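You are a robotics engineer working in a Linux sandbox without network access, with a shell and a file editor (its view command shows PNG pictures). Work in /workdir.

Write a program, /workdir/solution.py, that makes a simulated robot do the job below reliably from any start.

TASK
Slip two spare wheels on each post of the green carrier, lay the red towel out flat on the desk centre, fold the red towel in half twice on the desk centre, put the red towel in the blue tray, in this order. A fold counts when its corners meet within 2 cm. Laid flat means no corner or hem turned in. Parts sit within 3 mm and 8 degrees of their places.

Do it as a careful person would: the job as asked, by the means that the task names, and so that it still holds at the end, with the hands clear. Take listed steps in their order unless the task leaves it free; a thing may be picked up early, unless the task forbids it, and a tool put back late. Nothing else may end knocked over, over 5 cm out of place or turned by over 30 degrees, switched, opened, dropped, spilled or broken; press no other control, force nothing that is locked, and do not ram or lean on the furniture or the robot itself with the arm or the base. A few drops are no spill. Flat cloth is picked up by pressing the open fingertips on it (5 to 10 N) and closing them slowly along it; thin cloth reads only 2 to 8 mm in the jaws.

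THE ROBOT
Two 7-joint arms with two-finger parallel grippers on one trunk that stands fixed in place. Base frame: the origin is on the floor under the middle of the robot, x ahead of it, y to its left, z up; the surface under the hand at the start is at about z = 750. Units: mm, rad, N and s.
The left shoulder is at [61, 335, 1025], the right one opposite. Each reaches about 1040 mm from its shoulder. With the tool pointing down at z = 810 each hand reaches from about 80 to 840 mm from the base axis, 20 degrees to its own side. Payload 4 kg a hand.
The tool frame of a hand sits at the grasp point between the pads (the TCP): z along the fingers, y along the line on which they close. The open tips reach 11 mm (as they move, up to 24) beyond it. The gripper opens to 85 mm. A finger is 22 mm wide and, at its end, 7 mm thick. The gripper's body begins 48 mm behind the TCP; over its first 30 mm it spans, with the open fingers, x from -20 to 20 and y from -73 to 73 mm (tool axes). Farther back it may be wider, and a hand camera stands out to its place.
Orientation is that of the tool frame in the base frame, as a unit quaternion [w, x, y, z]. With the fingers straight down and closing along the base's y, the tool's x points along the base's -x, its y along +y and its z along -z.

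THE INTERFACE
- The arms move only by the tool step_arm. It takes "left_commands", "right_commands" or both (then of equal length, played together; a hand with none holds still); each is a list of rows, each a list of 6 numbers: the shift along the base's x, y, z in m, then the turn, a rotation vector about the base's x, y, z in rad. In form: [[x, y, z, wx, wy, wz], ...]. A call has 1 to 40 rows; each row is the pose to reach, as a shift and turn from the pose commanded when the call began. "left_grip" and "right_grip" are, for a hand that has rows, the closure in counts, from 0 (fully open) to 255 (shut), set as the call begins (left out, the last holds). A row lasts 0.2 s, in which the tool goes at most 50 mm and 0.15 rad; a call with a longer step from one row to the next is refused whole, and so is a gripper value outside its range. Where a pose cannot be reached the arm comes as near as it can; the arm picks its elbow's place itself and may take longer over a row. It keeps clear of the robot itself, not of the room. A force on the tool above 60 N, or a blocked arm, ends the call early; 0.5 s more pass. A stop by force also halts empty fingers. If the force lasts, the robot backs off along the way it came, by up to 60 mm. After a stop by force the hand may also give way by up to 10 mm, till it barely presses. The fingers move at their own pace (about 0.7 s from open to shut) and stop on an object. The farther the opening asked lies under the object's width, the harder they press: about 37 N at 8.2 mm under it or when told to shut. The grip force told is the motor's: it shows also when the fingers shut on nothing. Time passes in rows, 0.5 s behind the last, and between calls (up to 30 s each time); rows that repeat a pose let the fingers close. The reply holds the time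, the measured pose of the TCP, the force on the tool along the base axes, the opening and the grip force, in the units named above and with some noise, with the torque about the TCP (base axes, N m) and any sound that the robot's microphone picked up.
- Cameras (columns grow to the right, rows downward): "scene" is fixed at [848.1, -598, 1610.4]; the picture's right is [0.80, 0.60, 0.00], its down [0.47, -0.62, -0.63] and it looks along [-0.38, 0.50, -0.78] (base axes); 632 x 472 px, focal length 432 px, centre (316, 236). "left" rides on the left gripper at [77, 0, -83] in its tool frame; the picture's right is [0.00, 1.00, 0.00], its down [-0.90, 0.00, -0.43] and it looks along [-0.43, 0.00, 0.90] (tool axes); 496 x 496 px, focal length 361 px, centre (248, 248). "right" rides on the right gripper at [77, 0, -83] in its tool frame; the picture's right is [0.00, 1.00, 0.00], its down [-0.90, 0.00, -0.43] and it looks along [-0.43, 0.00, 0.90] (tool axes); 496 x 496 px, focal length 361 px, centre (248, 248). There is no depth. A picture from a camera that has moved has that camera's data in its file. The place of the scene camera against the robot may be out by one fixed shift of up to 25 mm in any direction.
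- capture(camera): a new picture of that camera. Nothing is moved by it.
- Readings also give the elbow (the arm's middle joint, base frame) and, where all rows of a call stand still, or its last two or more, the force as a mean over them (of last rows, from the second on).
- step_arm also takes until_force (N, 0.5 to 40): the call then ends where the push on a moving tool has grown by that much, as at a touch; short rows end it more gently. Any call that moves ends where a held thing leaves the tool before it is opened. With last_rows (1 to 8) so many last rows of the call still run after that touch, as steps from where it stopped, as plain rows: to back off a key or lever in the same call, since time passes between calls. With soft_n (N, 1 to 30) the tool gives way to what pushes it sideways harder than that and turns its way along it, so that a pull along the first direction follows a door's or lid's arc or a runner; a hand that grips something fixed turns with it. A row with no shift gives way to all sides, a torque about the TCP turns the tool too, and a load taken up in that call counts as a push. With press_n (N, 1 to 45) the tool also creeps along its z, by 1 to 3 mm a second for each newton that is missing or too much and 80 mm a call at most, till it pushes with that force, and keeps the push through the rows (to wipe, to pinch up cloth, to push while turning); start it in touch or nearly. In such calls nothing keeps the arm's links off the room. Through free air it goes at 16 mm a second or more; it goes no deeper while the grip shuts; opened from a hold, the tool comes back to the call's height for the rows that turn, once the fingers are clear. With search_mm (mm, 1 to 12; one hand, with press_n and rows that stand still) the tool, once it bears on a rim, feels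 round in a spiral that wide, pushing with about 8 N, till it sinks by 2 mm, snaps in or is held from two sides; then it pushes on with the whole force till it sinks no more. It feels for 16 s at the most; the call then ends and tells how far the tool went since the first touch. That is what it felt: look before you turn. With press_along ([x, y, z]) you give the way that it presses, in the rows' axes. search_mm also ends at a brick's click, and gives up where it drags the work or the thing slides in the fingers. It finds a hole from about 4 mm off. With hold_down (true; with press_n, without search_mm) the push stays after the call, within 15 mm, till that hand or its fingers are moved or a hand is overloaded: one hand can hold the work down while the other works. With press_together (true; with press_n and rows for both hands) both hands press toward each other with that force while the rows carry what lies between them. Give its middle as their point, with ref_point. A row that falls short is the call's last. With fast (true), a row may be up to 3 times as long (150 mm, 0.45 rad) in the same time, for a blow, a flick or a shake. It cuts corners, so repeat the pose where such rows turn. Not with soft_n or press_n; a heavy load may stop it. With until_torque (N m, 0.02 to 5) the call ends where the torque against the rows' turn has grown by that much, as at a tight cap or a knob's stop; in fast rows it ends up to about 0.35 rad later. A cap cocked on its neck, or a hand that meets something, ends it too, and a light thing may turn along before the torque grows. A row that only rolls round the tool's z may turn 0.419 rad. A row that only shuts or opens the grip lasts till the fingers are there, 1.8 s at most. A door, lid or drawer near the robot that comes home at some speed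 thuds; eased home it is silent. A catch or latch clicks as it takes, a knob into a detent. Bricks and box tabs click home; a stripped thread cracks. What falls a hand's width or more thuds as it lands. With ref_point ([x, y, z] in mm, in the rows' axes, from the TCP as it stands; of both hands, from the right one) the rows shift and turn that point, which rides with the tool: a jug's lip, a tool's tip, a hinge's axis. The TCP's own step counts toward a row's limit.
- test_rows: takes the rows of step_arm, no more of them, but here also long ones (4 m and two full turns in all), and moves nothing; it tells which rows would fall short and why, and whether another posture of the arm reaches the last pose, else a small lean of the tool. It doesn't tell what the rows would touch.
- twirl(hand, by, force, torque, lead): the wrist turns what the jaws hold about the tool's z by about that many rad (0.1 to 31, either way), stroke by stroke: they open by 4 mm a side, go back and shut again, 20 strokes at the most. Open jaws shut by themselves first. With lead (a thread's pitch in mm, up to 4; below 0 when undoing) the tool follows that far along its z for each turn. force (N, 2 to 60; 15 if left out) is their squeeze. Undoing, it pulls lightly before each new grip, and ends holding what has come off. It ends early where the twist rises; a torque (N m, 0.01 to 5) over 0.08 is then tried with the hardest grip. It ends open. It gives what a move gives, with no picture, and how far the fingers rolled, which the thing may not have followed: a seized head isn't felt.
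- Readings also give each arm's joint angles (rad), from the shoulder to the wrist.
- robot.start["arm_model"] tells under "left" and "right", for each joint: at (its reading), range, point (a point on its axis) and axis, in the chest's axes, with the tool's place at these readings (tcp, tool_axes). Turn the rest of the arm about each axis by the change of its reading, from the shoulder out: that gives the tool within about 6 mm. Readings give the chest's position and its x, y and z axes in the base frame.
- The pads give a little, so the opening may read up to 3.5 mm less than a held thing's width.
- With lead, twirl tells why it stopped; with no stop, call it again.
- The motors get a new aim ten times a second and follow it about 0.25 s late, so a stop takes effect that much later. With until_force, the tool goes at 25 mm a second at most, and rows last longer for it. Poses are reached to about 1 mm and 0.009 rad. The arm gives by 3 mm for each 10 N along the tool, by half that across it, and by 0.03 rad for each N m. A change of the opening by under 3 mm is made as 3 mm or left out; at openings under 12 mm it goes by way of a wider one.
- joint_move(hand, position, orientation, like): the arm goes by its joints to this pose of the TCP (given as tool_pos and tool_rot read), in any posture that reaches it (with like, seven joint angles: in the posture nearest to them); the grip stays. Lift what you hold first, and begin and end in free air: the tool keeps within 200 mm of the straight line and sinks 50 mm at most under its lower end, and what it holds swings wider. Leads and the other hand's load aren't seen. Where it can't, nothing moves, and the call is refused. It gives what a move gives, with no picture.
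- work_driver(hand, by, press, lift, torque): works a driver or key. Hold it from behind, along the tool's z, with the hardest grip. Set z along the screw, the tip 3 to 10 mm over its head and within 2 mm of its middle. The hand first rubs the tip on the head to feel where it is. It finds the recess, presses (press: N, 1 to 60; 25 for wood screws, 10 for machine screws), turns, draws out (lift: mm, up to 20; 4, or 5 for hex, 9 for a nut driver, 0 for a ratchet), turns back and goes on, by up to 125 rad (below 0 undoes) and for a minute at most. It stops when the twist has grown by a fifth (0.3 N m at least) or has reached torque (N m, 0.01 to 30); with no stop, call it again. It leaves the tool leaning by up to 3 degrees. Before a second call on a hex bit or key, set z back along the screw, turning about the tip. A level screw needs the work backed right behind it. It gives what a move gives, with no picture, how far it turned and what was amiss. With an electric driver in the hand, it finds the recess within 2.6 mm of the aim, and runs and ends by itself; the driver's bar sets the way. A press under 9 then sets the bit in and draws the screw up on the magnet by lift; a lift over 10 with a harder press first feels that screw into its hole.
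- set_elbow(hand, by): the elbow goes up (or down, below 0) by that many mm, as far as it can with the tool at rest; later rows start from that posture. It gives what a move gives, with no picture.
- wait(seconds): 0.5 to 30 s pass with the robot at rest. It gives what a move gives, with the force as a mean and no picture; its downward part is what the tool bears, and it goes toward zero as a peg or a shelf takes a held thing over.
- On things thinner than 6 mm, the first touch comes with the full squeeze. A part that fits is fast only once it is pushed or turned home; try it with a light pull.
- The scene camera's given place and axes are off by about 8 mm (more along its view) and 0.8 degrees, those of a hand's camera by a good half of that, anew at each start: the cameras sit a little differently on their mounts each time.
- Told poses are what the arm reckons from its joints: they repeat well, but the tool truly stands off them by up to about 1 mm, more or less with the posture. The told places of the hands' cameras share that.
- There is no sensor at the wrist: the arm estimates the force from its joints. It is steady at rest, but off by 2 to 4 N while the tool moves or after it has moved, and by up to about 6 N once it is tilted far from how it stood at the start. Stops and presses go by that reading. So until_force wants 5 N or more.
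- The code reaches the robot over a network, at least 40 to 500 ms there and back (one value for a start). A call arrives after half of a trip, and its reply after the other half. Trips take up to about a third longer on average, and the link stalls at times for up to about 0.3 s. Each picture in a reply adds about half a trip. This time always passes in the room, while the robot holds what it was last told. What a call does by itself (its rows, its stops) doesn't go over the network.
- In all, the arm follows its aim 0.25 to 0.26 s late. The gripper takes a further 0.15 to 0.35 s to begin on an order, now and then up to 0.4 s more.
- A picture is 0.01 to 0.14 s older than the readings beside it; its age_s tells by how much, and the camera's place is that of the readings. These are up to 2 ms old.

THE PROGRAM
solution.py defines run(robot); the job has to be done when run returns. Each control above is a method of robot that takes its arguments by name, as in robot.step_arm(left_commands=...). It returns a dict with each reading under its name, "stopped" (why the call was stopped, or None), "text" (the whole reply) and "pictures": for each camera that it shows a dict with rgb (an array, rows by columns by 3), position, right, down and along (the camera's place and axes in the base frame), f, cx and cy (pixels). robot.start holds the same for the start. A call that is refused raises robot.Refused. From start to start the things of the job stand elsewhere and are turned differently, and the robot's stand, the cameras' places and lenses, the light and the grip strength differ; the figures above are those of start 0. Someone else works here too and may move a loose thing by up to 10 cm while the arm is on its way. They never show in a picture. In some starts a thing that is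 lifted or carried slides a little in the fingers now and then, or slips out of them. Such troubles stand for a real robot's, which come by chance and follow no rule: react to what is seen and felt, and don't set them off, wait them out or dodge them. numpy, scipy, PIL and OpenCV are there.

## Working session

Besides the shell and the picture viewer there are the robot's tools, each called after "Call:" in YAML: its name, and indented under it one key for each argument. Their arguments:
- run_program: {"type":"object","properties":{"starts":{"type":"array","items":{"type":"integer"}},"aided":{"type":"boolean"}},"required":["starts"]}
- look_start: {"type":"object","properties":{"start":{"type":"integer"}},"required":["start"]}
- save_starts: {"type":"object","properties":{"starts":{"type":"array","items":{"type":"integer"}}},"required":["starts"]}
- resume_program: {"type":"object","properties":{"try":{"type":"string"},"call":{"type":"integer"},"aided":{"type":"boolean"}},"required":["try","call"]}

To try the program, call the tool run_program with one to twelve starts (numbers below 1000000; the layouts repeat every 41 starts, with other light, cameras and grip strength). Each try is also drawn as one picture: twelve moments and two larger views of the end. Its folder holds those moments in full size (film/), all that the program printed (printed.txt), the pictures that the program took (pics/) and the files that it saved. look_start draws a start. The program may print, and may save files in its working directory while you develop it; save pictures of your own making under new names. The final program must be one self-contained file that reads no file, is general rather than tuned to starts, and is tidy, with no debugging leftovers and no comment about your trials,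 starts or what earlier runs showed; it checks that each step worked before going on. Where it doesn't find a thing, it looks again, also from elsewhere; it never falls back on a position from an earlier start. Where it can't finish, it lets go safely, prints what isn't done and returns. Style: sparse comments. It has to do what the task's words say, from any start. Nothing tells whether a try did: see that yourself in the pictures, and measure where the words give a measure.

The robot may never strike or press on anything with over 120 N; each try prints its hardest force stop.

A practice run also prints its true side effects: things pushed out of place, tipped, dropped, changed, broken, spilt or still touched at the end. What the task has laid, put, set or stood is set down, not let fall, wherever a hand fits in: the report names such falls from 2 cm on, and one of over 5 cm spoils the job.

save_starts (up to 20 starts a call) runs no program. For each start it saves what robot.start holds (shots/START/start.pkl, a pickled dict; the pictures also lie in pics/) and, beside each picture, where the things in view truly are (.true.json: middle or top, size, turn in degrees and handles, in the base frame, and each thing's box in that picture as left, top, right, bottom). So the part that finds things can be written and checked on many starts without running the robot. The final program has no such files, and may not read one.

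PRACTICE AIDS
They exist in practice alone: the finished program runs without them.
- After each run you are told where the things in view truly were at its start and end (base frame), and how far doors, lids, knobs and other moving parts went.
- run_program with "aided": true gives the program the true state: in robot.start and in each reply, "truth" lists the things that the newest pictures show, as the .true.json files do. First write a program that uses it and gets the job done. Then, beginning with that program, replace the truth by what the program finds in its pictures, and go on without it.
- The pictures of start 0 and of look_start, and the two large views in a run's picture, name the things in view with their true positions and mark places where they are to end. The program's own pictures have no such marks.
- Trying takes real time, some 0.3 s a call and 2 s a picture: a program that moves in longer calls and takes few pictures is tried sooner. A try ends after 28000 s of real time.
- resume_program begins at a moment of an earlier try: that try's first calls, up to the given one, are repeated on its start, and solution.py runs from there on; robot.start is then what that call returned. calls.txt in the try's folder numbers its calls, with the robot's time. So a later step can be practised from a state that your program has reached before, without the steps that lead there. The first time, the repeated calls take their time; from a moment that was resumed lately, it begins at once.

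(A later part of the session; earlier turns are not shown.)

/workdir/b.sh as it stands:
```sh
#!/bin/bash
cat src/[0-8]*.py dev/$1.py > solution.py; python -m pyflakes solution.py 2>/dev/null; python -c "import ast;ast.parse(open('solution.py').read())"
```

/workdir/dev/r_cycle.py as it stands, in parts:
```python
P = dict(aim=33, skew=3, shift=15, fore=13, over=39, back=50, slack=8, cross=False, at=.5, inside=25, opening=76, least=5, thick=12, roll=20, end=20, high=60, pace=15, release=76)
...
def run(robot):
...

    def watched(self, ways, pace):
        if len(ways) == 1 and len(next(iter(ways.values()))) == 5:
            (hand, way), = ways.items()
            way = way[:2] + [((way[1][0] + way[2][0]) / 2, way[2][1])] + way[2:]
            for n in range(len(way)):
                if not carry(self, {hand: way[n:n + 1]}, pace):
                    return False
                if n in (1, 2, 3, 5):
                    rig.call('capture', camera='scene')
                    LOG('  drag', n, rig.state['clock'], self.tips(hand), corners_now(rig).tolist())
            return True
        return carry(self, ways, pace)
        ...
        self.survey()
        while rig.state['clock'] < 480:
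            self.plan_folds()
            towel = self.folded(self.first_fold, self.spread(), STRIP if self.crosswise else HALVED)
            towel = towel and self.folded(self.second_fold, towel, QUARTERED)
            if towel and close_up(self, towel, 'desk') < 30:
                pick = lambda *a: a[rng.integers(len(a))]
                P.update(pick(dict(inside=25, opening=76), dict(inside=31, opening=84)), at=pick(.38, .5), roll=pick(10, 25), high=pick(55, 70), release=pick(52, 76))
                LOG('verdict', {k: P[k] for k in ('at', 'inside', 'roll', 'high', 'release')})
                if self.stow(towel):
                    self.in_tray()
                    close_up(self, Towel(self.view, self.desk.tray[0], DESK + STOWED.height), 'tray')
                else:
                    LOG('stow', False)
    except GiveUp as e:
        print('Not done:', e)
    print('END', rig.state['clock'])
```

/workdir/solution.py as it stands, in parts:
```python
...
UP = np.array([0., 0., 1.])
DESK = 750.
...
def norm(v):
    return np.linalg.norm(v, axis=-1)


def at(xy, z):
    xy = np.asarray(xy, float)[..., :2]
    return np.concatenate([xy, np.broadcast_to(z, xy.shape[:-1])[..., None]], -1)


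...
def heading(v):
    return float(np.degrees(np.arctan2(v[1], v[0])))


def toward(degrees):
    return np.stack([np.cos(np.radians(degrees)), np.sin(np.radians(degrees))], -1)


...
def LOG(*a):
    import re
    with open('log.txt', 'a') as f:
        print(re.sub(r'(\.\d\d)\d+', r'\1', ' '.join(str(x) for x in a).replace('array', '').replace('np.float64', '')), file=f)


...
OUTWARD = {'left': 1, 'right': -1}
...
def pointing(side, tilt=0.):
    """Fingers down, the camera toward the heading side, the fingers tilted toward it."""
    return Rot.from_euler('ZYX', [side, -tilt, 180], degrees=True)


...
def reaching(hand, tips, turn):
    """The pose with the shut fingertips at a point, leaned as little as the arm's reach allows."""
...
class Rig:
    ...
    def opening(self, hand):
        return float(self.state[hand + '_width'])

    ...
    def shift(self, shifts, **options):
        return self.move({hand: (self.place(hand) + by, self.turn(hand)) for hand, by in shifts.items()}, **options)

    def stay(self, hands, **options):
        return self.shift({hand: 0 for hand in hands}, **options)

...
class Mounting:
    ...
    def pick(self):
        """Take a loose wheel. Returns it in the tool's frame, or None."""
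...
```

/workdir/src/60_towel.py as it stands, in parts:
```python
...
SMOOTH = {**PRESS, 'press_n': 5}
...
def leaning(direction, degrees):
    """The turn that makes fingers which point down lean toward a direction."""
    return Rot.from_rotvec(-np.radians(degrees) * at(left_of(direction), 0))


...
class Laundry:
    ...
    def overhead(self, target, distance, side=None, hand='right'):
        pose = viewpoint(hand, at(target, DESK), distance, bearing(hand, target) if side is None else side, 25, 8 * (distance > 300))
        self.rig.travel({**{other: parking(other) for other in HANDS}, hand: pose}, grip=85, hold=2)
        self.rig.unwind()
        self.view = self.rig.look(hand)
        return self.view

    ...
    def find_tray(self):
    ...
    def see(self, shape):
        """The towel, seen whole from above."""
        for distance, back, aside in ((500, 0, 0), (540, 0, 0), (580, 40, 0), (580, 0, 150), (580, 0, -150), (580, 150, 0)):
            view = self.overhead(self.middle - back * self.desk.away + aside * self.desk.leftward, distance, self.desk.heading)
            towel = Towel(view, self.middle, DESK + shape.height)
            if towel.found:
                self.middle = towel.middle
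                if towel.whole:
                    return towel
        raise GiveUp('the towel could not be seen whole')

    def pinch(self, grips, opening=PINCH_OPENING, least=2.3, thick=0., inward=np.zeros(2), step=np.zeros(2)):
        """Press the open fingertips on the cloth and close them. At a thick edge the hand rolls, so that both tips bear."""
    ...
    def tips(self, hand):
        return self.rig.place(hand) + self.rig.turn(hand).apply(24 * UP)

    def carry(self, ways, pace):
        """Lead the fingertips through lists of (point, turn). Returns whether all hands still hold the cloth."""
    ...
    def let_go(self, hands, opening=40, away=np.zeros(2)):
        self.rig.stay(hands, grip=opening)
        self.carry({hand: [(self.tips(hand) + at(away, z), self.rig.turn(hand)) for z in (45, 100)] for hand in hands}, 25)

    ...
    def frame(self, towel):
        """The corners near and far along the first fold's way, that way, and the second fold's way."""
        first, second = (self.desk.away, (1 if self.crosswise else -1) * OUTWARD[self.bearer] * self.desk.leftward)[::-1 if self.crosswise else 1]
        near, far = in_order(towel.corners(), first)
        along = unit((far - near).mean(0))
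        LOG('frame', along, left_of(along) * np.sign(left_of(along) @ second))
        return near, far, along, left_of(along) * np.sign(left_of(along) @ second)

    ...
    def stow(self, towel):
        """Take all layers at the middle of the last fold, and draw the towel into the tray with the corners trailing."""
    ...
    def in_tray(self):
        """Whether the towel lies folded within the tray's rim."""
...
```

```bash
cd /workdir; ls runs | tail -30; cat dev/sum.py; cat dev/s.sh; sed -n '/def frame/,$p' /tmp/src_052/60_towel.py; nproc; free -g
```

```text
052_start20
053_start20
054_start20
055_start41
055_start42
055_start43
055_start44
055_start45
055_start47
055_start48
055_start49
055_start50
055_start51
055_start52
055_start53
056_start54
056_start55
056_start56
056_start57
056_start58
056_start59
056_start60
056_start61
056_start62
056_start63
056_start64
056_start65
057_start63
058_start63
059_start63
import sys,re,ast,glob,numpy as np
run=sys.argv[1]
num=lambda l:[float(x) for x in re.findall(r'-?\d+\.?\d*',l)]
I=lambda a:str(np.round(a).astype(int).tolist()).replace(', ',',')
for s in sys.argv[2:] or sorted((f.split('start')[1] for f in glob.glob(f'/workdir/runs/{run}_start*')),key=int):
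    last=None; rounds=''; o=None; out=[]; jaws=''; seen=''
    for l in open(f'/workdir/runs/{run}_start{s}/log.txt'):
        l=l.rstrip()
        if l.startswith('  look'):
            t=ast.literal_eval(l[l.index('['):])
            if t: last=np.array(t[0][0],float)
        elif l.startswith('frame'): A=np.reshape(num(l),(2,2)); A=A/np.linalg.norm(A,axis=1)[:,None]
        elif l.startswith('choose'): rounds+='2' if "'left'" in l and "'right'" in l else ('l' if "'left'" in l else 'r')
        elif l.startswith('matched'):
            out.append(f' rounds {rounds}'); rounds=''
            if last is not None:
                P=last[:,:2]@A.T; k=np.argsort(P[:,0]); n,f=k[:2],k[2:]; f=f[np.argsort(-P[f,1])]; n=n[np.argsort(-P[n,1])]; o=[f[0],n[0],n[1],f[1]]
        elif l.startswith('pinched'): jaws=' '.join('%.0f'%x for x in num(l))
        elif 'SHORT' in l: out.append('\n'+re.sub(r'hand out of reach.*\(row \d+:','',l)[:100])
        elif l.startswith('verdict'): out.append(('\n ' if '{' in l else ' ')+l[7:130].replace("'",''))
        elif re.match('first_fold|second_fold|stow',l):
            name,ok=l.split()[:2]; v=num(l)
            if ok!='True': out.append(f'\n   {name} {ok} jaws {jaws}'); continue
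            if last is None: out.append(f'\n   {name[:4]} jaws {jaws} dims {I(v[8:12])}'); continue
            C=last[o]
            if name=='stow':
                Q=np.reshape(v[:8],(4,2)); d=np.array([Q[2]-Q[0],Q[0]-Q[1]]); d/=np.linalg.norm(d,axis=1)[:,None]; d=np.r_[d,-d]; A=d[(A@d.T).argmax(1)]
            R=(C[:,:2]-C[0,:2])@A.T; D=np.linalg.norm(R[:,None]-R,axis=2)
            if name=='first_fold': out.append(f'\n   f1 target {I(R[1])} source {I(R[2]-R[3])} jaws {jaws} dims {I(v[8:12])}')
            else: out.append(f'\n   {name[:4]} MAX {D.max():.0f} jaws {jaws} L2,L3,top {I(R[1:])} z {I(C[:,2]-750)} dims {I(v[8:12])}')
    print('==',s,''.join(out), f'\n  rounds {rounds} unfinished' if rounds else '')
python dev/sum.py "$@" | sed -E 's/(at|inside|thick|roll|extra|release|high): //g; s/L2,L3,top //' | awk '/^ +\{/{printf "%s", $0; next} {print}' | cut -c1-170 | uniq -w 50
    def frame(self, towel):
        """The corners near and far along the first fold's way, that way, and the second fold's way."""
        first, second = (self.desk.away, OUTWARD[self.bearer] * self.desk.leftward)[::-1 if self.crosswise else 1]
        near, far = in_order(towel.corners(), first)
        along = unit((far - near).mean(0))
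        LOG('frame', along, left_of(along) * np.sign(left_of(along) @ second))
        return near, far, along, left_of(along) * np.sign(left_of(along) @ second)

    def first_fold(self, towel):
        """Take two corners, draw the towel within reach, and lay them on the other two."""
        near, far, along, aside = self.frame(towel)
        outward, scale = np.outer([1, -1], left_of(along)), norm(far - near).mean() / SIDE
        hands = min(itertools.permutations(HANDS), key=lambda order: norm(near - [SHOULDER[hand][:2] for hand in order]).max())
        turns, points, pull = [pointing(heading(way)) for way in outward], near + 14 * along - 16 * outward, np.clip(norm(far.mean(0)) - 710, 20, 155)
        if self.crosswise:
            turns, pull = [pointing(heading(aside), least_tilt(hand, heading(aside), [near[k], far[k]])) for k, hand in enumerate(hands)], 50
        k = hands.index('left')
        self.match_cameras(self.corner_seen(self.view, near[k], outward[k] - along), outward[k] - along, turns[k])
        if not self.pinch(dict(zip(hands, zip(points, turns)))):
            return False
        start, far, span = points - pull * along, far - (pull + 18) * along, norm(points[0] - points[1]) - P['slack']
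        for stage in ((0, 36), (.225, 126), (.5, 150), (.7, 116)), ((.9, 55), (1, 0)):
            # The upper layer lies a little aside, since the second fold gives it the shorter way.
            end = far.mean(0) + P['shift'] * aside + np.outer([.5, -.5], unit(far[0] - far[1])) * span
            end -= np.outer(P['aim'] - P['skew'] * outward @ aside, along)
            self.carry({hand: [(at(start[k] + part * (end[k] - start[k]), DESK + max(scale * z, 26)), leaning(-outward[k], 5) * turns[k])
                               for part, z in stage] for k, hand in enumerate(hands)}, 28)
            if stage[-1][0] < 1:
                LOG('fold1 guess', far.ravel())
                far = np.array([self.corner_seen(self.rig.look(hand), far[k], along + outward[k]) for k, hand in enumerate(hands)])
                along = -left_of(unit(far[0] - far[1]))
                LOG('fold1 seen', far.ravel())
        self.let_go(HANDS, 26)
        self.middle = far.mean(0) - scale * SIDE / 4 * along
        return True

    def second_fold(self, towel):
        """Take one end, with one hand behind the other if there is room, and lay it on the other end."""
        near, far, along, aside = self.frame(towel)
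        (source, target), backward, side = np.argsort(far @ aside), unit(near - far), heading(along)
        length = norm(far[0] - far[1])
        tilts = {hand: least_tilt(hand, side, np.array([far[source] - 96 * aside, far[target]]) - 13 * along, 16) for hand in HANDS}
        outer, inner = sorted(HANDS, key=lambda hand: (tilts[hand], norm(self.middle - SHOULDER[hand][:2])))
        backs = {outer: P['back']} if self.crosswise else {outer: 13, inner: 158}
        turns = {outer: pointing(side, tilts[outer]), inner: pointing(side, tilts[outer] + 17)}
        starts = {hand: far[source] + back * backward[source] + 19 * aside for hand, back in backs.items()}
        if not self.pinch({hand: (starts[hand], turns[hand]) for hand in backs}, 56, 5.5, 6, aside):
            return False
        corner = far[target] - 8 * aside
        for stage in ((.1, 10), (.3, 44), (.5, 60), (.7, 50)), ((.85, 28), (.95, 10)), ((1, 0),):
            ends = {hand: corner + (back - P['fore']) * backward[target] - P['over'] * aside for hand, back in backs.items()}
            self.carry({hand: [(at(starts[hand] + part * (ends[hand] - starts[hand]), DESK + 36 + z * (length - 100) / 180),
                                leaning(aside, 16 * (1 - part)) * turns[hand]) for part, z in stage] for hand in backs}, 20)
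            LOG('fold2 guess', corner)
            corner = self.corner_seen(self.rig.look(outer), corner, along + aside, DESK + 11)
            LOG('fold2 seen', corner, {h: self.tips(h) for h in HANDS})
        self.let_go(backs, 34)
        self.middle = corner - length / 4 * aside - norm(far - near).mean() / 2 * along
        return True

    def stow(self, towel):
        """Take all layers beside the four corners, draw the towel into the tray with the rest trailing, and smooth the pinch out."""
        near, far, along, aside = self.frame(towel)
        self.find_tray()
        rig, hand, (tray, lengthwise) = self.rig, self.bearer, self.desk.tray
        point = far[(far @ aside).argmax()] - P['a'] * along - P['b'] * aside
        if not self.pinch({hand: (point, reaching(hand, at(point, 760), pointing(heading(along)))[1])}, 76, P['least'], step=P['anchor'] * 4.7 * aside):
            return False
        spin, offset = heading(lengthwise) - heading(aside if self.crosswise else along), point - np.mean([near, far], (0, 1))
        offset, along, aside = (norm(way) * toward(heading(way) + spin) for way in (offset, along, aside))
        goal, turn = tray + offset + P['unanchor'] * 24 * aside, pointing(heading(along))
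        tipped = leaning(aside, P['roll']) * leaning(along, P['pitch']) * turn
        for origin, pace, steps in ((point, 25, ((15, 60), (58, 116), (97, 250))), (goal, 25, ((160, 250),)),
                                    (goal, 15, ((160, 194), (136, 151), (78, 107), (35, 76), (-10, 66))), (goal, 8, ((-5, 48), (0, 34), (0, 30)))):
            if not self.carry({hand: [(at(origin - back * unit(offset), DESK + z), tipped if z > 30 else turn) for back, z in steps]}, pace):
                break
        else:
            rig.shift({hand: -14 * UP}, pace=6, until_force=8)
            rig.stay([hand], hold=4, **SMOOTH)
            LOG('pressed', self.tips(hand), rig.opening(hand))
            for width in range(28, 77, 12):
                rig.shift({hand: at(-P['unanchor'] * 5.6 * aside, 0)}, hold=2, grip=width, **SMOOTH)
        self.let_go([hand], 76)
        return True

    def in_tray(self):
        """Whether the towel lies folded within the tray's rim."""
        for distance in (420, 520):
            view = self.overhead(self.desk.tray[0], distance, hand=self.bearer)
            tray, towel = spot_tray(view), Towel(view, self.desk.tray[0], DESK + STOWED.height)
            LOGPIC(self.rig, view, towel)
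            LOG('stow', True, in_order(towel.corners(), self.desk.away).ravel(), *[f(in_order(towel.corners(), self.desk.away)) for f in (lambda c: norm(c[1] - c[0]), lambda c: norm(c[:, 0] - c[:, 1]))]) if towel.found else None
            if towel.found:
                self.middle = towel.middle
                if tray and towel.has(STOWED):
                    return np.all(abs((towel.outline - tray[0]) @ np.array([tray[1], left_of(tray[1])]).T) < TRAY / 2 - 2)
        return False

    def folded(self, fold, towel, shape):
        """Make a fold. Returns the towel if it then has this shape."""
        if not fold(towel):
            LOG(fold.__name__, False)
            return None
        towel = self.see(shape)
        LOGPIC(self.rig, self.view, towel)
        LOG(fold.__name__, True, in_order(towel.corners(), self.desk.away).ravel(), *[f(in_order(towel.corners(), self.desk.away)) for f in (lambda c: norm(c[1] - c[0]), lambda c: norm(c[:, 0] - c[:, 1]))])
        return towel if towel.has(shape) else None

    def run(self):
        self.survey()
        for _ in range(8):
            self.plan_folds()
            towel = self.folded(self.first_fold, self.spread(), STRIP if self.crosswise else HALVED)
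            towel = towel and self.folded(self.second_fold, towel, QUARTERED)
            if towel and self.stow(towel) and self.in_tray():
                return
        raise GiveUp('the towel did not come out neatly')


2
               total        used        free      shared  buff/cache   available
Mem:               3           0           3           0           0           3
Swap:              0           0           0
```

```bash
cd /workdir; cat runs/059_start63/printed.txt | tail -20; cat dev/t_cu2.py; cat dev/t_top.py | head -60; bash dev/s.sh 045 | head -70
```

```text
start MAX 15 [[-3, 9], [2, 10], [0, -5]] z [3, 9, 14, 31] bottom at 52 204.8
  pinched 12.5 MAX 15 [[-4, 10], [1, 11], [0, -4]] z [3, 9, 14, 31] bottom at 56 226.1
  hung 11.9 MAX 29 [[2, 15], [12, 15], [28, 2]] z [49, 65, 64, 74] bottom at 42 230.1
  down 11.9 MAX 24 [[-11, 14], [2, 11], [4, -5]] z [3, 8, 12, 31] bottom at 54 237.1
(25, 76, 12, 3, 3, 0.5, 20) MAX 21 [[-11, 13], [0, 11], [-1, -5]] z [3, 8, 12, 31] bottom at 55 250.6
  pinched 13.5 MAX 21 [[-12, 14], [-1, 12], [-2, -4]] z [3, 8, 12, 31] bottom at 62 272.5
  hung 13.2 MAX 34 [[-4, 16], [9, 12], [26, 0]] z [55, 79, 74, 84] bottom at 55 276.5
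  down 13.2 MAX 28 [[-17, 16], [-2, 11], [3, -4]] z [4, 7, 13, 30] bottom at 65 283.6
(25, 76, 12, 3, 3, 0.5, 20) MAX 27 [[-17, 16], [-3, 11], [0, -5]] z [4, 7, 13, 30] bottom at 64 298.0
from raw import *
import pickle,sys
S=[s for s in pickle.load(open('/tmp/cu.pkl','rb')) if s['name'].startswith(sys.argv[1]) and sys.argv[2] in s['line']][:24]
ims=[crop(s,55,772,2.) for s in S]
ims+=[0*ims[0]]*(-len(ims)%6)
cv2.imwrite('/workdir/v/a.png',np.vstack([np.hstack(ims[i:i+6]) for i in range(0,len(ims),6)])[...,::-1])
from raw import *
import load
load.LOG=lambda *a:None
E=[]
for d in sorted(glob.glob('/workdir/runs/0[45][059]_start*')):
    d=d.split('/')[-1]
    if d[:3] not in('045','049','050') or d.split('start')[1] in('5','26','46'): continue
    flats=shots(d,'placed')
    for s in shots(d,'second_fold True|stow True'):
        f=[x for x in flats if x['clock']<s['clock']][-1]
        t=Towel(hview(f['file'],f['err']),f['C'][:,:2].mean(0)); near,far=in_order(t.corners(),s['A'][0])
        if abs(norm(far-near).mean()-390)>20: continue
        margin=t.value(t.to_stripe,np.linspace(*far,7)[2:5]).mean()+7
        v=hview(s['file'],s['err']); mid=s['C'][:,:2].mean(0)-[90,60]@s['A']
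        t=Towel(v,mid,DESK+18); near,far=in_order(t.corners(),s['A'][0]); along=unit((far-near).mean(0)); aside=left_of(along)*np.sign(left_of(along)@s['A'][1])
        c=far[(far@aside).argmax()]; top=Towel(v,mid,DESK+25+3*s['line'].startswith('stow')).upper_corner(c,along,aside,margin)
        pts=np.array(t.outer_corners(c,along,aside)+[top if top is not None else c*0]); est=norm(pts[:,None]-pts).max(); C=s['C'][:,:2]
        vis=norm(C[1:,None]-C[1:]).max()
        E.append((s['line'][:4],s['name'],round(margin),((pts[-1]-C[3])@np.array([along,aside]).T).round().tolist(),round(est),round(norm(C[:,None]-C).max()),round(vis)))
for k in ('seco','stow'):
    R=sorted((e for e in E if e[0]==k),key=lambda e:e[4]); D=np.array([e[3] for e in R]); print(k,'top error median',np.median(D,0),'mad',np.median(abs(D-np.median(D,0)),0)*1.5, 'margins',sorted(set(e[2] for e in R)))
    print(' est/true(without bottom):',' '.join(f'{e[4]}/{e[5]}({e[6]})' for e in R)); print(' outliers',[(e[1],e[3]) for e in R if norm(e[3]-np.median(D,0))>8])Traceback (most recent call last):
  File "/workdir/dev/sum.py", line 17, in <module>
    P=last[:,:2]@A.T; k=np.argsort(P[:,0]); n,f=k[:2],k[2:]; f=f[np.argsort(-P[f,1])]; n=n[np.argsort(-P[n,1])]; o=[f[0],n[0],n[1],f[1]]
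                 ^
NameError: name 'A' is not defined
```

```bash
cd /workdir; ls runs/050_start* -d | head -3; ls $(ls -d runs/050_start* | head -1); bash dev/s.sh 050 | head -90; grep -n "^P = " dev/*.py | cut -c1-220
```

```text
runs/050_start0
runs/050_start1
runs/050_start2
calls.txt
film
film.png
log.txt
pics
plan_00598.jpg
plan_01091.jpg
plan_01565.jpg
plan_02023.jpg
plan_02421.jpg
plan_02832.jpg
plan_02917.jpg
plan_03371.jpg
plan_03830.jpg
plan_04149.jpg
plan_04656.jpg
plan_05127.jpg
plan_05576.jpg
plan_06036.jpg
plan_06421.jpg
plan_06846.jpg
plan_07489.jpg
plan_07518.jpg
printed.txt
solution.py
== 0 
  {cross: False, shift: 7, slack: 32, 0, w: 84, b: 62} rounds 222   f1 target [5,-3] source [4,16] jaws 4 4 dims [199,197,277,270]
   seco MAX 20 jaws 6 8 [[5,-2],[15,-12],[11,-15]] z [4,9,13,28] dims [205,200,126,129]  False
  {cross: False, shift: 5, slack: 22, 0, w: 76, b: 58} : fold let go rounds 2222222   f1 target [1,-5] source [-2,17] jaws 4 4 dims [198,198,279,270]
   seco MAX 15 jaws 7 8 [[0,-4],[8,-5],[4,-15]] z [3,9,13,22] dims [200,195,133,128]
   stow MAX 49 jaws 15 [[37,2],[49,-1],[48,-8]] z [8,7,7,22] dims [190,192,128,129]
== 1 
  {cross: False, shift: 7, slack: 32, 25, w: 84, b: 70} rounds 22   f1 target [3,-4] source [4,18] jaws 4 4 dims [185,182,277,271]
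   seco MAX 26 jaws 6 12 [[3,-4],[15,-19],[7,-25]] z [3,11,14,22] dims [194,202,132,136]  False
  {cross: False, shift: 11, slack: 3, 0, w: 84, b: 62} rounds 222   f1 target [0,12] source [7,13] jaws 4 5 dims [186,186,277,283]
   seco MAX 17 jaws 7 9 [[1,13],[4,14],[1,-3]] z [3,9,17,23] dims [197,196,131,146]
   stow MAX 16 jaws 19 [[2,2],[6,4],[2,-12]] z [8,14,23,24] dims [189,188,139,139]  True 
== 2 
  {cross: True, shift: 6, slack: 3, 0, w: 76, b: 66} rounds 22  SHORT 149.3 ['right  the arm would meet the other arm; short by 29.0 mm and 0.03 rad)']
  SHORT 150.3 ['right  the arm would meet the other arm; short by 22.0 mm and 0.01 rad)']
 : not reached {left: ([-14.08,  -9.07,  53.1 ]), right: ([-74.52, -63.64, 116.33])}
   first_fold False jaws 4 4  False
  {cross: True, shift: 6, slack: 3, 25, w: 84, b: 70} rounds   SHORT 173.6 ['right  the arm would meet the other arm; short by 29.0 mm and 0.03 rad)']
  SHORT 174.5 ['right  the arm would meet the other arm; short by 22.0 mm and 0.01 rad)']
 : not reached {left: ([-13.22,  -8.97,  52.7 ]), right: ([-74.4 , -63.83, 115.93])}
   first_fold False jaws 4 4  False
  {cross: False, shift: 7, slack: 32, 25, w: 84, b: 62} rounds    f1 target [2,-6] source [7,24] jaws 4 4 dims [187,178,277,273]
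   seco MAX 23 jaws 6 8 [[2,-4],[13,-19],[7,-21]] z [3,12,14,25] dims [193,207,136,134]
   stow MAX 36 jaws 20 [[4,-12],[18,-32],[13,-29]] z [7,14,17,23] dims [179,208,136,116]  True
  {cross: True, shift: 6, slack: 3, 0, w: 76, b: 58}  SHORT 373.3 ['right  joint 1 at its end (1 is at the shoulder); short by 19.0 mm and 0.01 rad)'] : fold let go round
  SHORT 639.9 ['right  the arm would meet the other arm; short by 13.0 mm and 0.01 rad)']
  SHORT 640.9 ['right  the arm would meet the other arm; short by 23.0 mm and 0.01 rad)']
 : not reached {left: ([-12.72,  -9.31,  51.7 ]), right: ([-64.35, -54.87, 110.43])}
  SHORT 643.4 ['left  the arm would meet the other arm; short by 16.0 mm and 0.0 rad)']
   first_fold False jaws 4 4  False 
== 3 
  {cross: False, shift: 5, slack: 22, 0, w: 84, b: 70} rounds 22   f1 target [1,-4] source [2,20] jaws 4 4 dims [186,185,278,270]
   second_fold False jaws 5 9  False
  {cross: True, shift: 6, slack: 3, 0, w: 76, b: 58} rounds 22   f1 target [-3,-4] source [6,10] jaws 4 4 dims [390,403,138,132]
   seco MAX 17 jaws 12 [[0,-4],[10,-12],[3,-17]] z [3,11,13,26] dims [192,184,140,146]  False
  {cross: False, shift: 5, slack: 22, 25, w: 84, b: 62} rounds 22222   f1 target [0,-1] source [-3,16] jaws 4 4 dims [185,182,278,270]
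   seco MAX 13 jaws 7 9 [[2,-1],[12,-6],[6,-11]] z [3,10,14,28] dims [196,204,133,128]
   stow MAX 23 jaws 17 [[-8,-9],[9,-15],[9,-22]] z [7,15,18,30] dims [190,198,137,134]  True 
== 4 
  {cross: True, shift: 6, slack: 3, 25, w: 84, b: 62} rounds 22  SHORT 161.2 ['right  the arm would meet the other arm; short by 41.0 mm and 0.07 rad)']
  SHORT 162.3 ['left  the arm would meet the other arm; short by 22.0 mm and 0.01 rad)']
 : not reached {left: ([-15.76, -12.15,  61.8 ]), right: ([-51.5 , -51.59, 108.93])}
  SHORT 165.0 ['left  the arm would meet the other arm; short by 13.0 mm and 0.0 rad)']
   first_fold False jaws 4 4  False
  {cross: False, shift: 7, slack: 32, 0, w: 76, b: 66} rounds    f1 target [6,-8] source [0,16] jaws 4 4 dims [187,177,275,270]
   seco MAX 23 jaws 6 8 [[6,-7],[19,-13],[14,-16]] z [3,11,16,27] dims [197,205,138,132]
   stow MAX 89 jaws 19 [[13,76],[26,83],[19,87]] z [6,7,13,21] dims [199,203,136,96]
   stow MAX 89 jaws 19 [[14,76],[28,83],[20,87]] z [6,7,13,21] dims [186,199,134,97]  False
  {cross: False, shift: 11, slack: 3, 0, w: 84, b: 70} rounds 2222   f1 target [-2,12] source [-3,16] jaws 4 4 dims [194,195,283,287]
   seco MAX 14 jaws 7 9 [[-3,11],[9,5],[4,-1]] z [3,7,10,26] dims [205,193,135,141]
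   stow MAX 19 jaws 18 [[-3,10],[13,1],[6,-1]] z [7,11,10,28] dims [200,179,133,141]  True 
== 6 
  {cross: True, shift: 6, slack: 3, 25, w: 84, b: 70} rounds 222  SHORT 177.4 ['right  the arm would meet the other arm; short by 28.0 mm and 0.03 rad)']
  SHORT 178.2 ['left  the arm would meet the other arm; short by 13.0 mm and 0.0 rad)']
 : not reached {left: ([-14.09,  -9.36,  56.  ]), right: ([-13.55, -18.01,  81.13])}
   first_fold False jaws 4 4  False
  {cross: True, shift: 6, slack: 3, 25, w: 84, b: 62} rounds   SHORT 198.1 ['right  the arm would meet the other arm; short by 34.0 mm and 0.05 rad)']
  SHORT 198.8 ['left  the arm would meet the other arm; short by 14.0 mm and 0.0 rad)']
 : not reached {left: ([-13.59, -10.68,  53.4 ]), right: ([-16.34, -22.48,  82.73])}
   first_fold False jaws 4 4  False
  {cross: False, shift: 5, slack: 22, 0, w: 84, b: 70} rounds    f1 target [5,-3] source [3,11] jaws 5 4 dims [200,197,279,271]
   seco MAX 23 jaws 7 8 [[5,-2],[9,4],[10,-19]] z [3,9,15,28] dims [203,196,132,144]
   stow MAX 32 jaws 18 [[20,2],[27,4],[28,-16]] z [7,8,16,23] dims [186,188,135,145]  True
  {cross: False, shift: 5, slack: 22, 25, w: 76, b: 58}  SHORT 341.8 ['right  the arm would meet the other arm; short by 21.0 mm and 0.08 rad)'] rounds l22
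   f1 target [1,-4] source [2,16] jaws 4 4 dims [200,200,279,273]
   seco MAX 15 jaws 6 8 [[0,-3],[9,-6],[7,-13]] z [3,8,14,31] dims [208,195,131,133]
   stow MAX 49 jaws 18 [[36,25],[44,22],[49,8]] z [6,7,12,25] dims [206,189,131,135]  True 
== 7 
  {cross: True, shift: 6, slack: 3, 25, w: 76, b: 58} rounds 222  SHORT 174.3 ['right  the arm would meet the other arm; short by 24.0 mm and 0.03 rad)']
  SHORT 175.3 ['right  the arm would meet the other arm; short by 25.0 mm and 0.01 rad)']
 : not reached {left: ([-11.64,  -9.33,  51.6 ]), right: ([-70.5 , -61.6 , 114.63])}
  SHORT 178.0 ['left  the arm would meet the other arm; short by 13.0 mm and 0.0 rad)']
   first_fold False jaws 4 4  False
  {cross: True, shift: 6, slack: 3, 25, w: 84, b: 62} rounds   SHORT 199.0 ['right  the arm would meet the other arm; short by 25.0 mm and 0.03 rad)']
  SHORT 200.0 ['right  the arm would meet the other arm; short by 25.0 mm and 0.03 rad)']
 : not reached {left: ([-12.63,  -8.76,  51.9 ]), right: ([-70.56, -62.77, 115.23])}
  SHORT 202.7 ['left  the arm would meet the other arm; short by 13.0 mm and 0.0 rad)']
   first_fold False jaws 4 4  False
  {cross: False, shift: 7, slack: 32, 25, w: 84, b: 70} rounds    f1 target [0,-7] source [8,28] jaws 4 4 dims [186,170,276,272]  False
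  {cross: False, shift: 11, slack: 3, 25, w: 76, b: 58} rounds 222   f1 target [-7,10] source [5,10] jaws 4 4 dims [187,185,279,284]
   seco MAX 15 jaws 11 8 [[-6,10],[1,11],[-3,-4]] z [3,11,20,25] dims [193,196,136,147]
   stow MAX 14 jaws 16 [[-4,-6],[2,-3],[-2,-14]] z [7,14,21,29] dims [193,202,141,136]  True
  {cross: False, shift: 5, slack: 22, 0, w: 76, b: 66} : fold let go  SHORT 798.7 ['left  the arm would meet the other arm; short by 11.0 mm and 0.01 rad)'] rounds l22l22
   f1 target [4,-5] source [1,18] jaws 4 4 dims [199,200,279,264]  False 
== 8 
  {cross: True, shift: 6, slack: 3, 25, w: 84, b: 62} rounds 222   f1 target [0,-1] source [3,6] jaws 4 4 dims [389,403,134,135]
   seco MAX 27 jaws 6 [[2,-1],[15,-9],[15,-23]] z [4,10,11,18] dims [193,189,139,149]  False
  {cross: True, shift: 6, slack: 3, 25, w: 84, b: 62} rounds 222   f1 target [0,-4] source [0,10] jaws 4 5 dims [390,399,131,130]
   seco MAX 22 jaws 8 [[2,-4],[19,-11],[14,-16]] z [3,10,15,24] dims [185,180,144,150]  False
  {cross: False, shift: 5, slack: 22, 25, w: 76, b: 66} rounds 222r222   f1 target [3,-4] source [-1,14] jaws 4 4 dims [185,184,277,272]
dev/g1.py:1:P = dict(a=32, b=58, aim=33, skew=3, shift=11, fore=13, over=47, back=50, slack=3, cross=False)
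dev/g2.py:1:P = dict(cross=False, at=.5, inside=25, opening=76, least=5, thick=12, roll=20, end=20, high=115, pace=15, release=64, anchor=0, unanchor=0)
dev/g3.py:1:P = dict(cross=False)
dev/h1.py:1:P = dict(cross=False)
dev/r_cycle.py:1:P = dict(aim=33, skew=3, shift=15, fore=13, over=39, back=50, slack=8, cross=False, at=.5, inside=25, opening=76, least=5, thick=12, roll=20, end=20, high=60, pace=15, release=76)
dev/r_stow.py:1:P = dict(a=32, b=58, aim=33, skew=3, shift=11, fore=13, over=47, back=50)
dev/x4.py:1:P = dict(a=26, b=30, phi=45, w=66, thick=12, h=30, lean=0, drag=20, wide=60, press=0)
dev/x5.py:1:P = dict(a=32, b=60, w=76, thick=0, h=40, iron=1, wide=76, n=2, press=5)
dev/x6.py:1:P = dict(a=32, b=58, aim=33, skew=3, shift=11, fore=13, over=47, back=50)
```

```bash
cd /workdir; cp -r src /tmp/src_059; python - <<'E'
import re
s=open('src/60_towel.py').read()
s=s.replace("first, second = (self.desk.away, (1 if self.crosswise else -1) * OUTWARD[self.bearer] * self.desk.leftward)[::-1 if self.crosswise else 1]","first, second = (self.desk.away, OUTWARD[self.bearer] * self.desk.leftward)[::-1 if self.crosswise else 1]")
a=s.index("    def stow(self, towel):"); b=s.index("    def in_tray(self):")
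s=s[:a]+'''    def stow(self, towel):
        """Take all layers at the middle of the first fold, and lay the towel in the tray with the corners first."""
        near, far, along, aside = self.frame(towel)
        self.find_tray()
        rig, hand, (tray, lengthwise), length = self.rig, self.bearer, self.desk.tray, norm(far - near).mean()
        point = near.mean(0) + P['inside'] * along + P['at'] * aside
        turn = reaching(hand, at(point, 760), pointing(heading(aside)))[1]
        if not self.pinch({hand: (point, turn)}, P['opening'], 5, P['thick'], along, P['anchor'] * along):
            return False
        point, scale = self.tips(hand)[:2], (length - P['inside']) / 173
        way = [(at(point + scale * ahead * along, DESK + scale * z + more), leaning(along, P['roll']) * turn)
               for ahead, z, more in ((20, 70, 0), (60, 125, 0), (140, 200, 0), (140, 200, 40))]
        spin = heading(lengthwise) - heading(aside if self.crosswise else along)
        along, aside = toward(heading(along) + spin), toward(heading(aside) + spin)
        goal, turn = tray - (length / 2 - P['inside'] - P['end']) * along + P['at'] * aside, leaning(along, P['roll']) * pointing(heading(aside))
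        way += [(at(goal + scale * ahead * along, DESK + scale * z + more), turn)
                for ahead, z, more in ((140, 200, 40), (140, 158, 3), (95, 142, 3), (55, 112, 3), (20, 68, 3), (0, 0, 33))]
        if self.carry({hand: way}, 20):
            rig.shift({hand: -16 * UP}, pace=6, until_force=8)
            rig.stay([hand], hold=4, **SMOOTH)
            LOG('pressed', self.tips(hand), rig.opening(hand))
            for width in np.arange(28, P['release'] + 1, 12):
                rig.shift({hand: at(-P['unanchor'] * along, 0)}, hold=2, grip=width, **SMOOTH)
        self.let_go([hand], P['release'])
        return True

'''+s[b:]
s=s.replace("view = self.overhead(self.middle - back * self.desk.away + aside * self.desk.leftward, distance, self.desk.heading)\n","""target = self.middle - back * self.desk.away + aside * self.desk.leftward
            view = self.overhead(target, distance, self.desk.heading, 'left' if target[1] > 230 else 'right')
""")
open('src/60_towel.py','w').write(s)
s=open('dev/r_cycle.py').read()
s=re.sub(r"^P = .*","P = dict(aim=28, skew=3, shift=10, fore=13, over=45, back=50, slack=8, cross=False, at=0, inside=25, opening=76, thick=12, roll=20, end=8, release=64, anchor=3, unanchor=3)",s,count=1,flags=re.M)
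a=s.index("    def watched"); b=s.index("    try:")
s=s[:a]+"    Laundry.choose = capped\n"+s[b:]
s=re.sub(r"P.update\(pick.*","P.update(pick(dict(inside=25, opening=76), dict(inside=25, opening=76), dict(inside=31, opening=84)), roll=pick(5, 20, 20), at=pick(0, 0, 15), release=pick(52, 64))",s)
s=s.replace("('at', 'inside', 'roll', 'high', 'release')","('at', 'inside', 'roll', 'release')").replace("> 560","> 540").replace("< 480","< 420")
open('dev/r_cycle.py','w').write(s)
E
./b.sh r_cycle; tail -42 solution.py
```

```text
    corner = far[(far @ aside).argmax()]
    self.overhead(corner - 10 * along - 5 * aside, 270, heading(along), self.bearer if tag == 'tray' else 'right')
    LOG('closeup', tag, corner)
    C = corners_now(self.rig)[:, :2]
    return norm(C[:, None] - C).max()


def run(robot):
    import os
    rng = np.random.default_rng(int.from_bytes(os.urandom(4), 'little'))
    rig = Rig(robot)
    rig.repose('left', *parking('left'))
    m = Mounting(rig)
    choose, carry = Laundry.choose, Laundry.carry

    def capped(self, towel):
        if rig.state['clock'] > 540:
            raise GiveUp('time')
        return choose(self, towel)

    Laundry.choose = capped
    try:
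        m.locate()
        m.see_carrier()
        self = Laundry(rig, m.carrier)
        self.survey()
        while rig.state['clock'] < 420:
            self.plan_folds()
            towel = self.folded(self.first_fold, self.spread(), STRIP if self.crosswise else HALVED)
            towel = towel and self.folded(self.second_fold, towel, QUARTERED)
            if towel and close_up(self, towel, 'desk') < 30:
                pick = lambda *a: a[rng.integers(len(a))]
                P.update(pick(dict(inside=25, opening=76), dict(inside=25, opening=76), dict(inside=31, opening=84)), roll=pick(5, 20, 20), at=pick(0, 0, 15), release=pick(52, 64))
                LOG('verdict', {k: P[k] for k in ('at', 'inside', 'roll', 'release')})
                if self.stow(towel):
                    self.in_tray()
                    close_up(self, Towel(self.view, self.desk.tray[0], DESK + STOWED.height), 'tray')
                else:
                    LOG('stow', False)
    except GiveUp as e:
        print('Not done:', e)
    print('END', rig.state['clock'])
```

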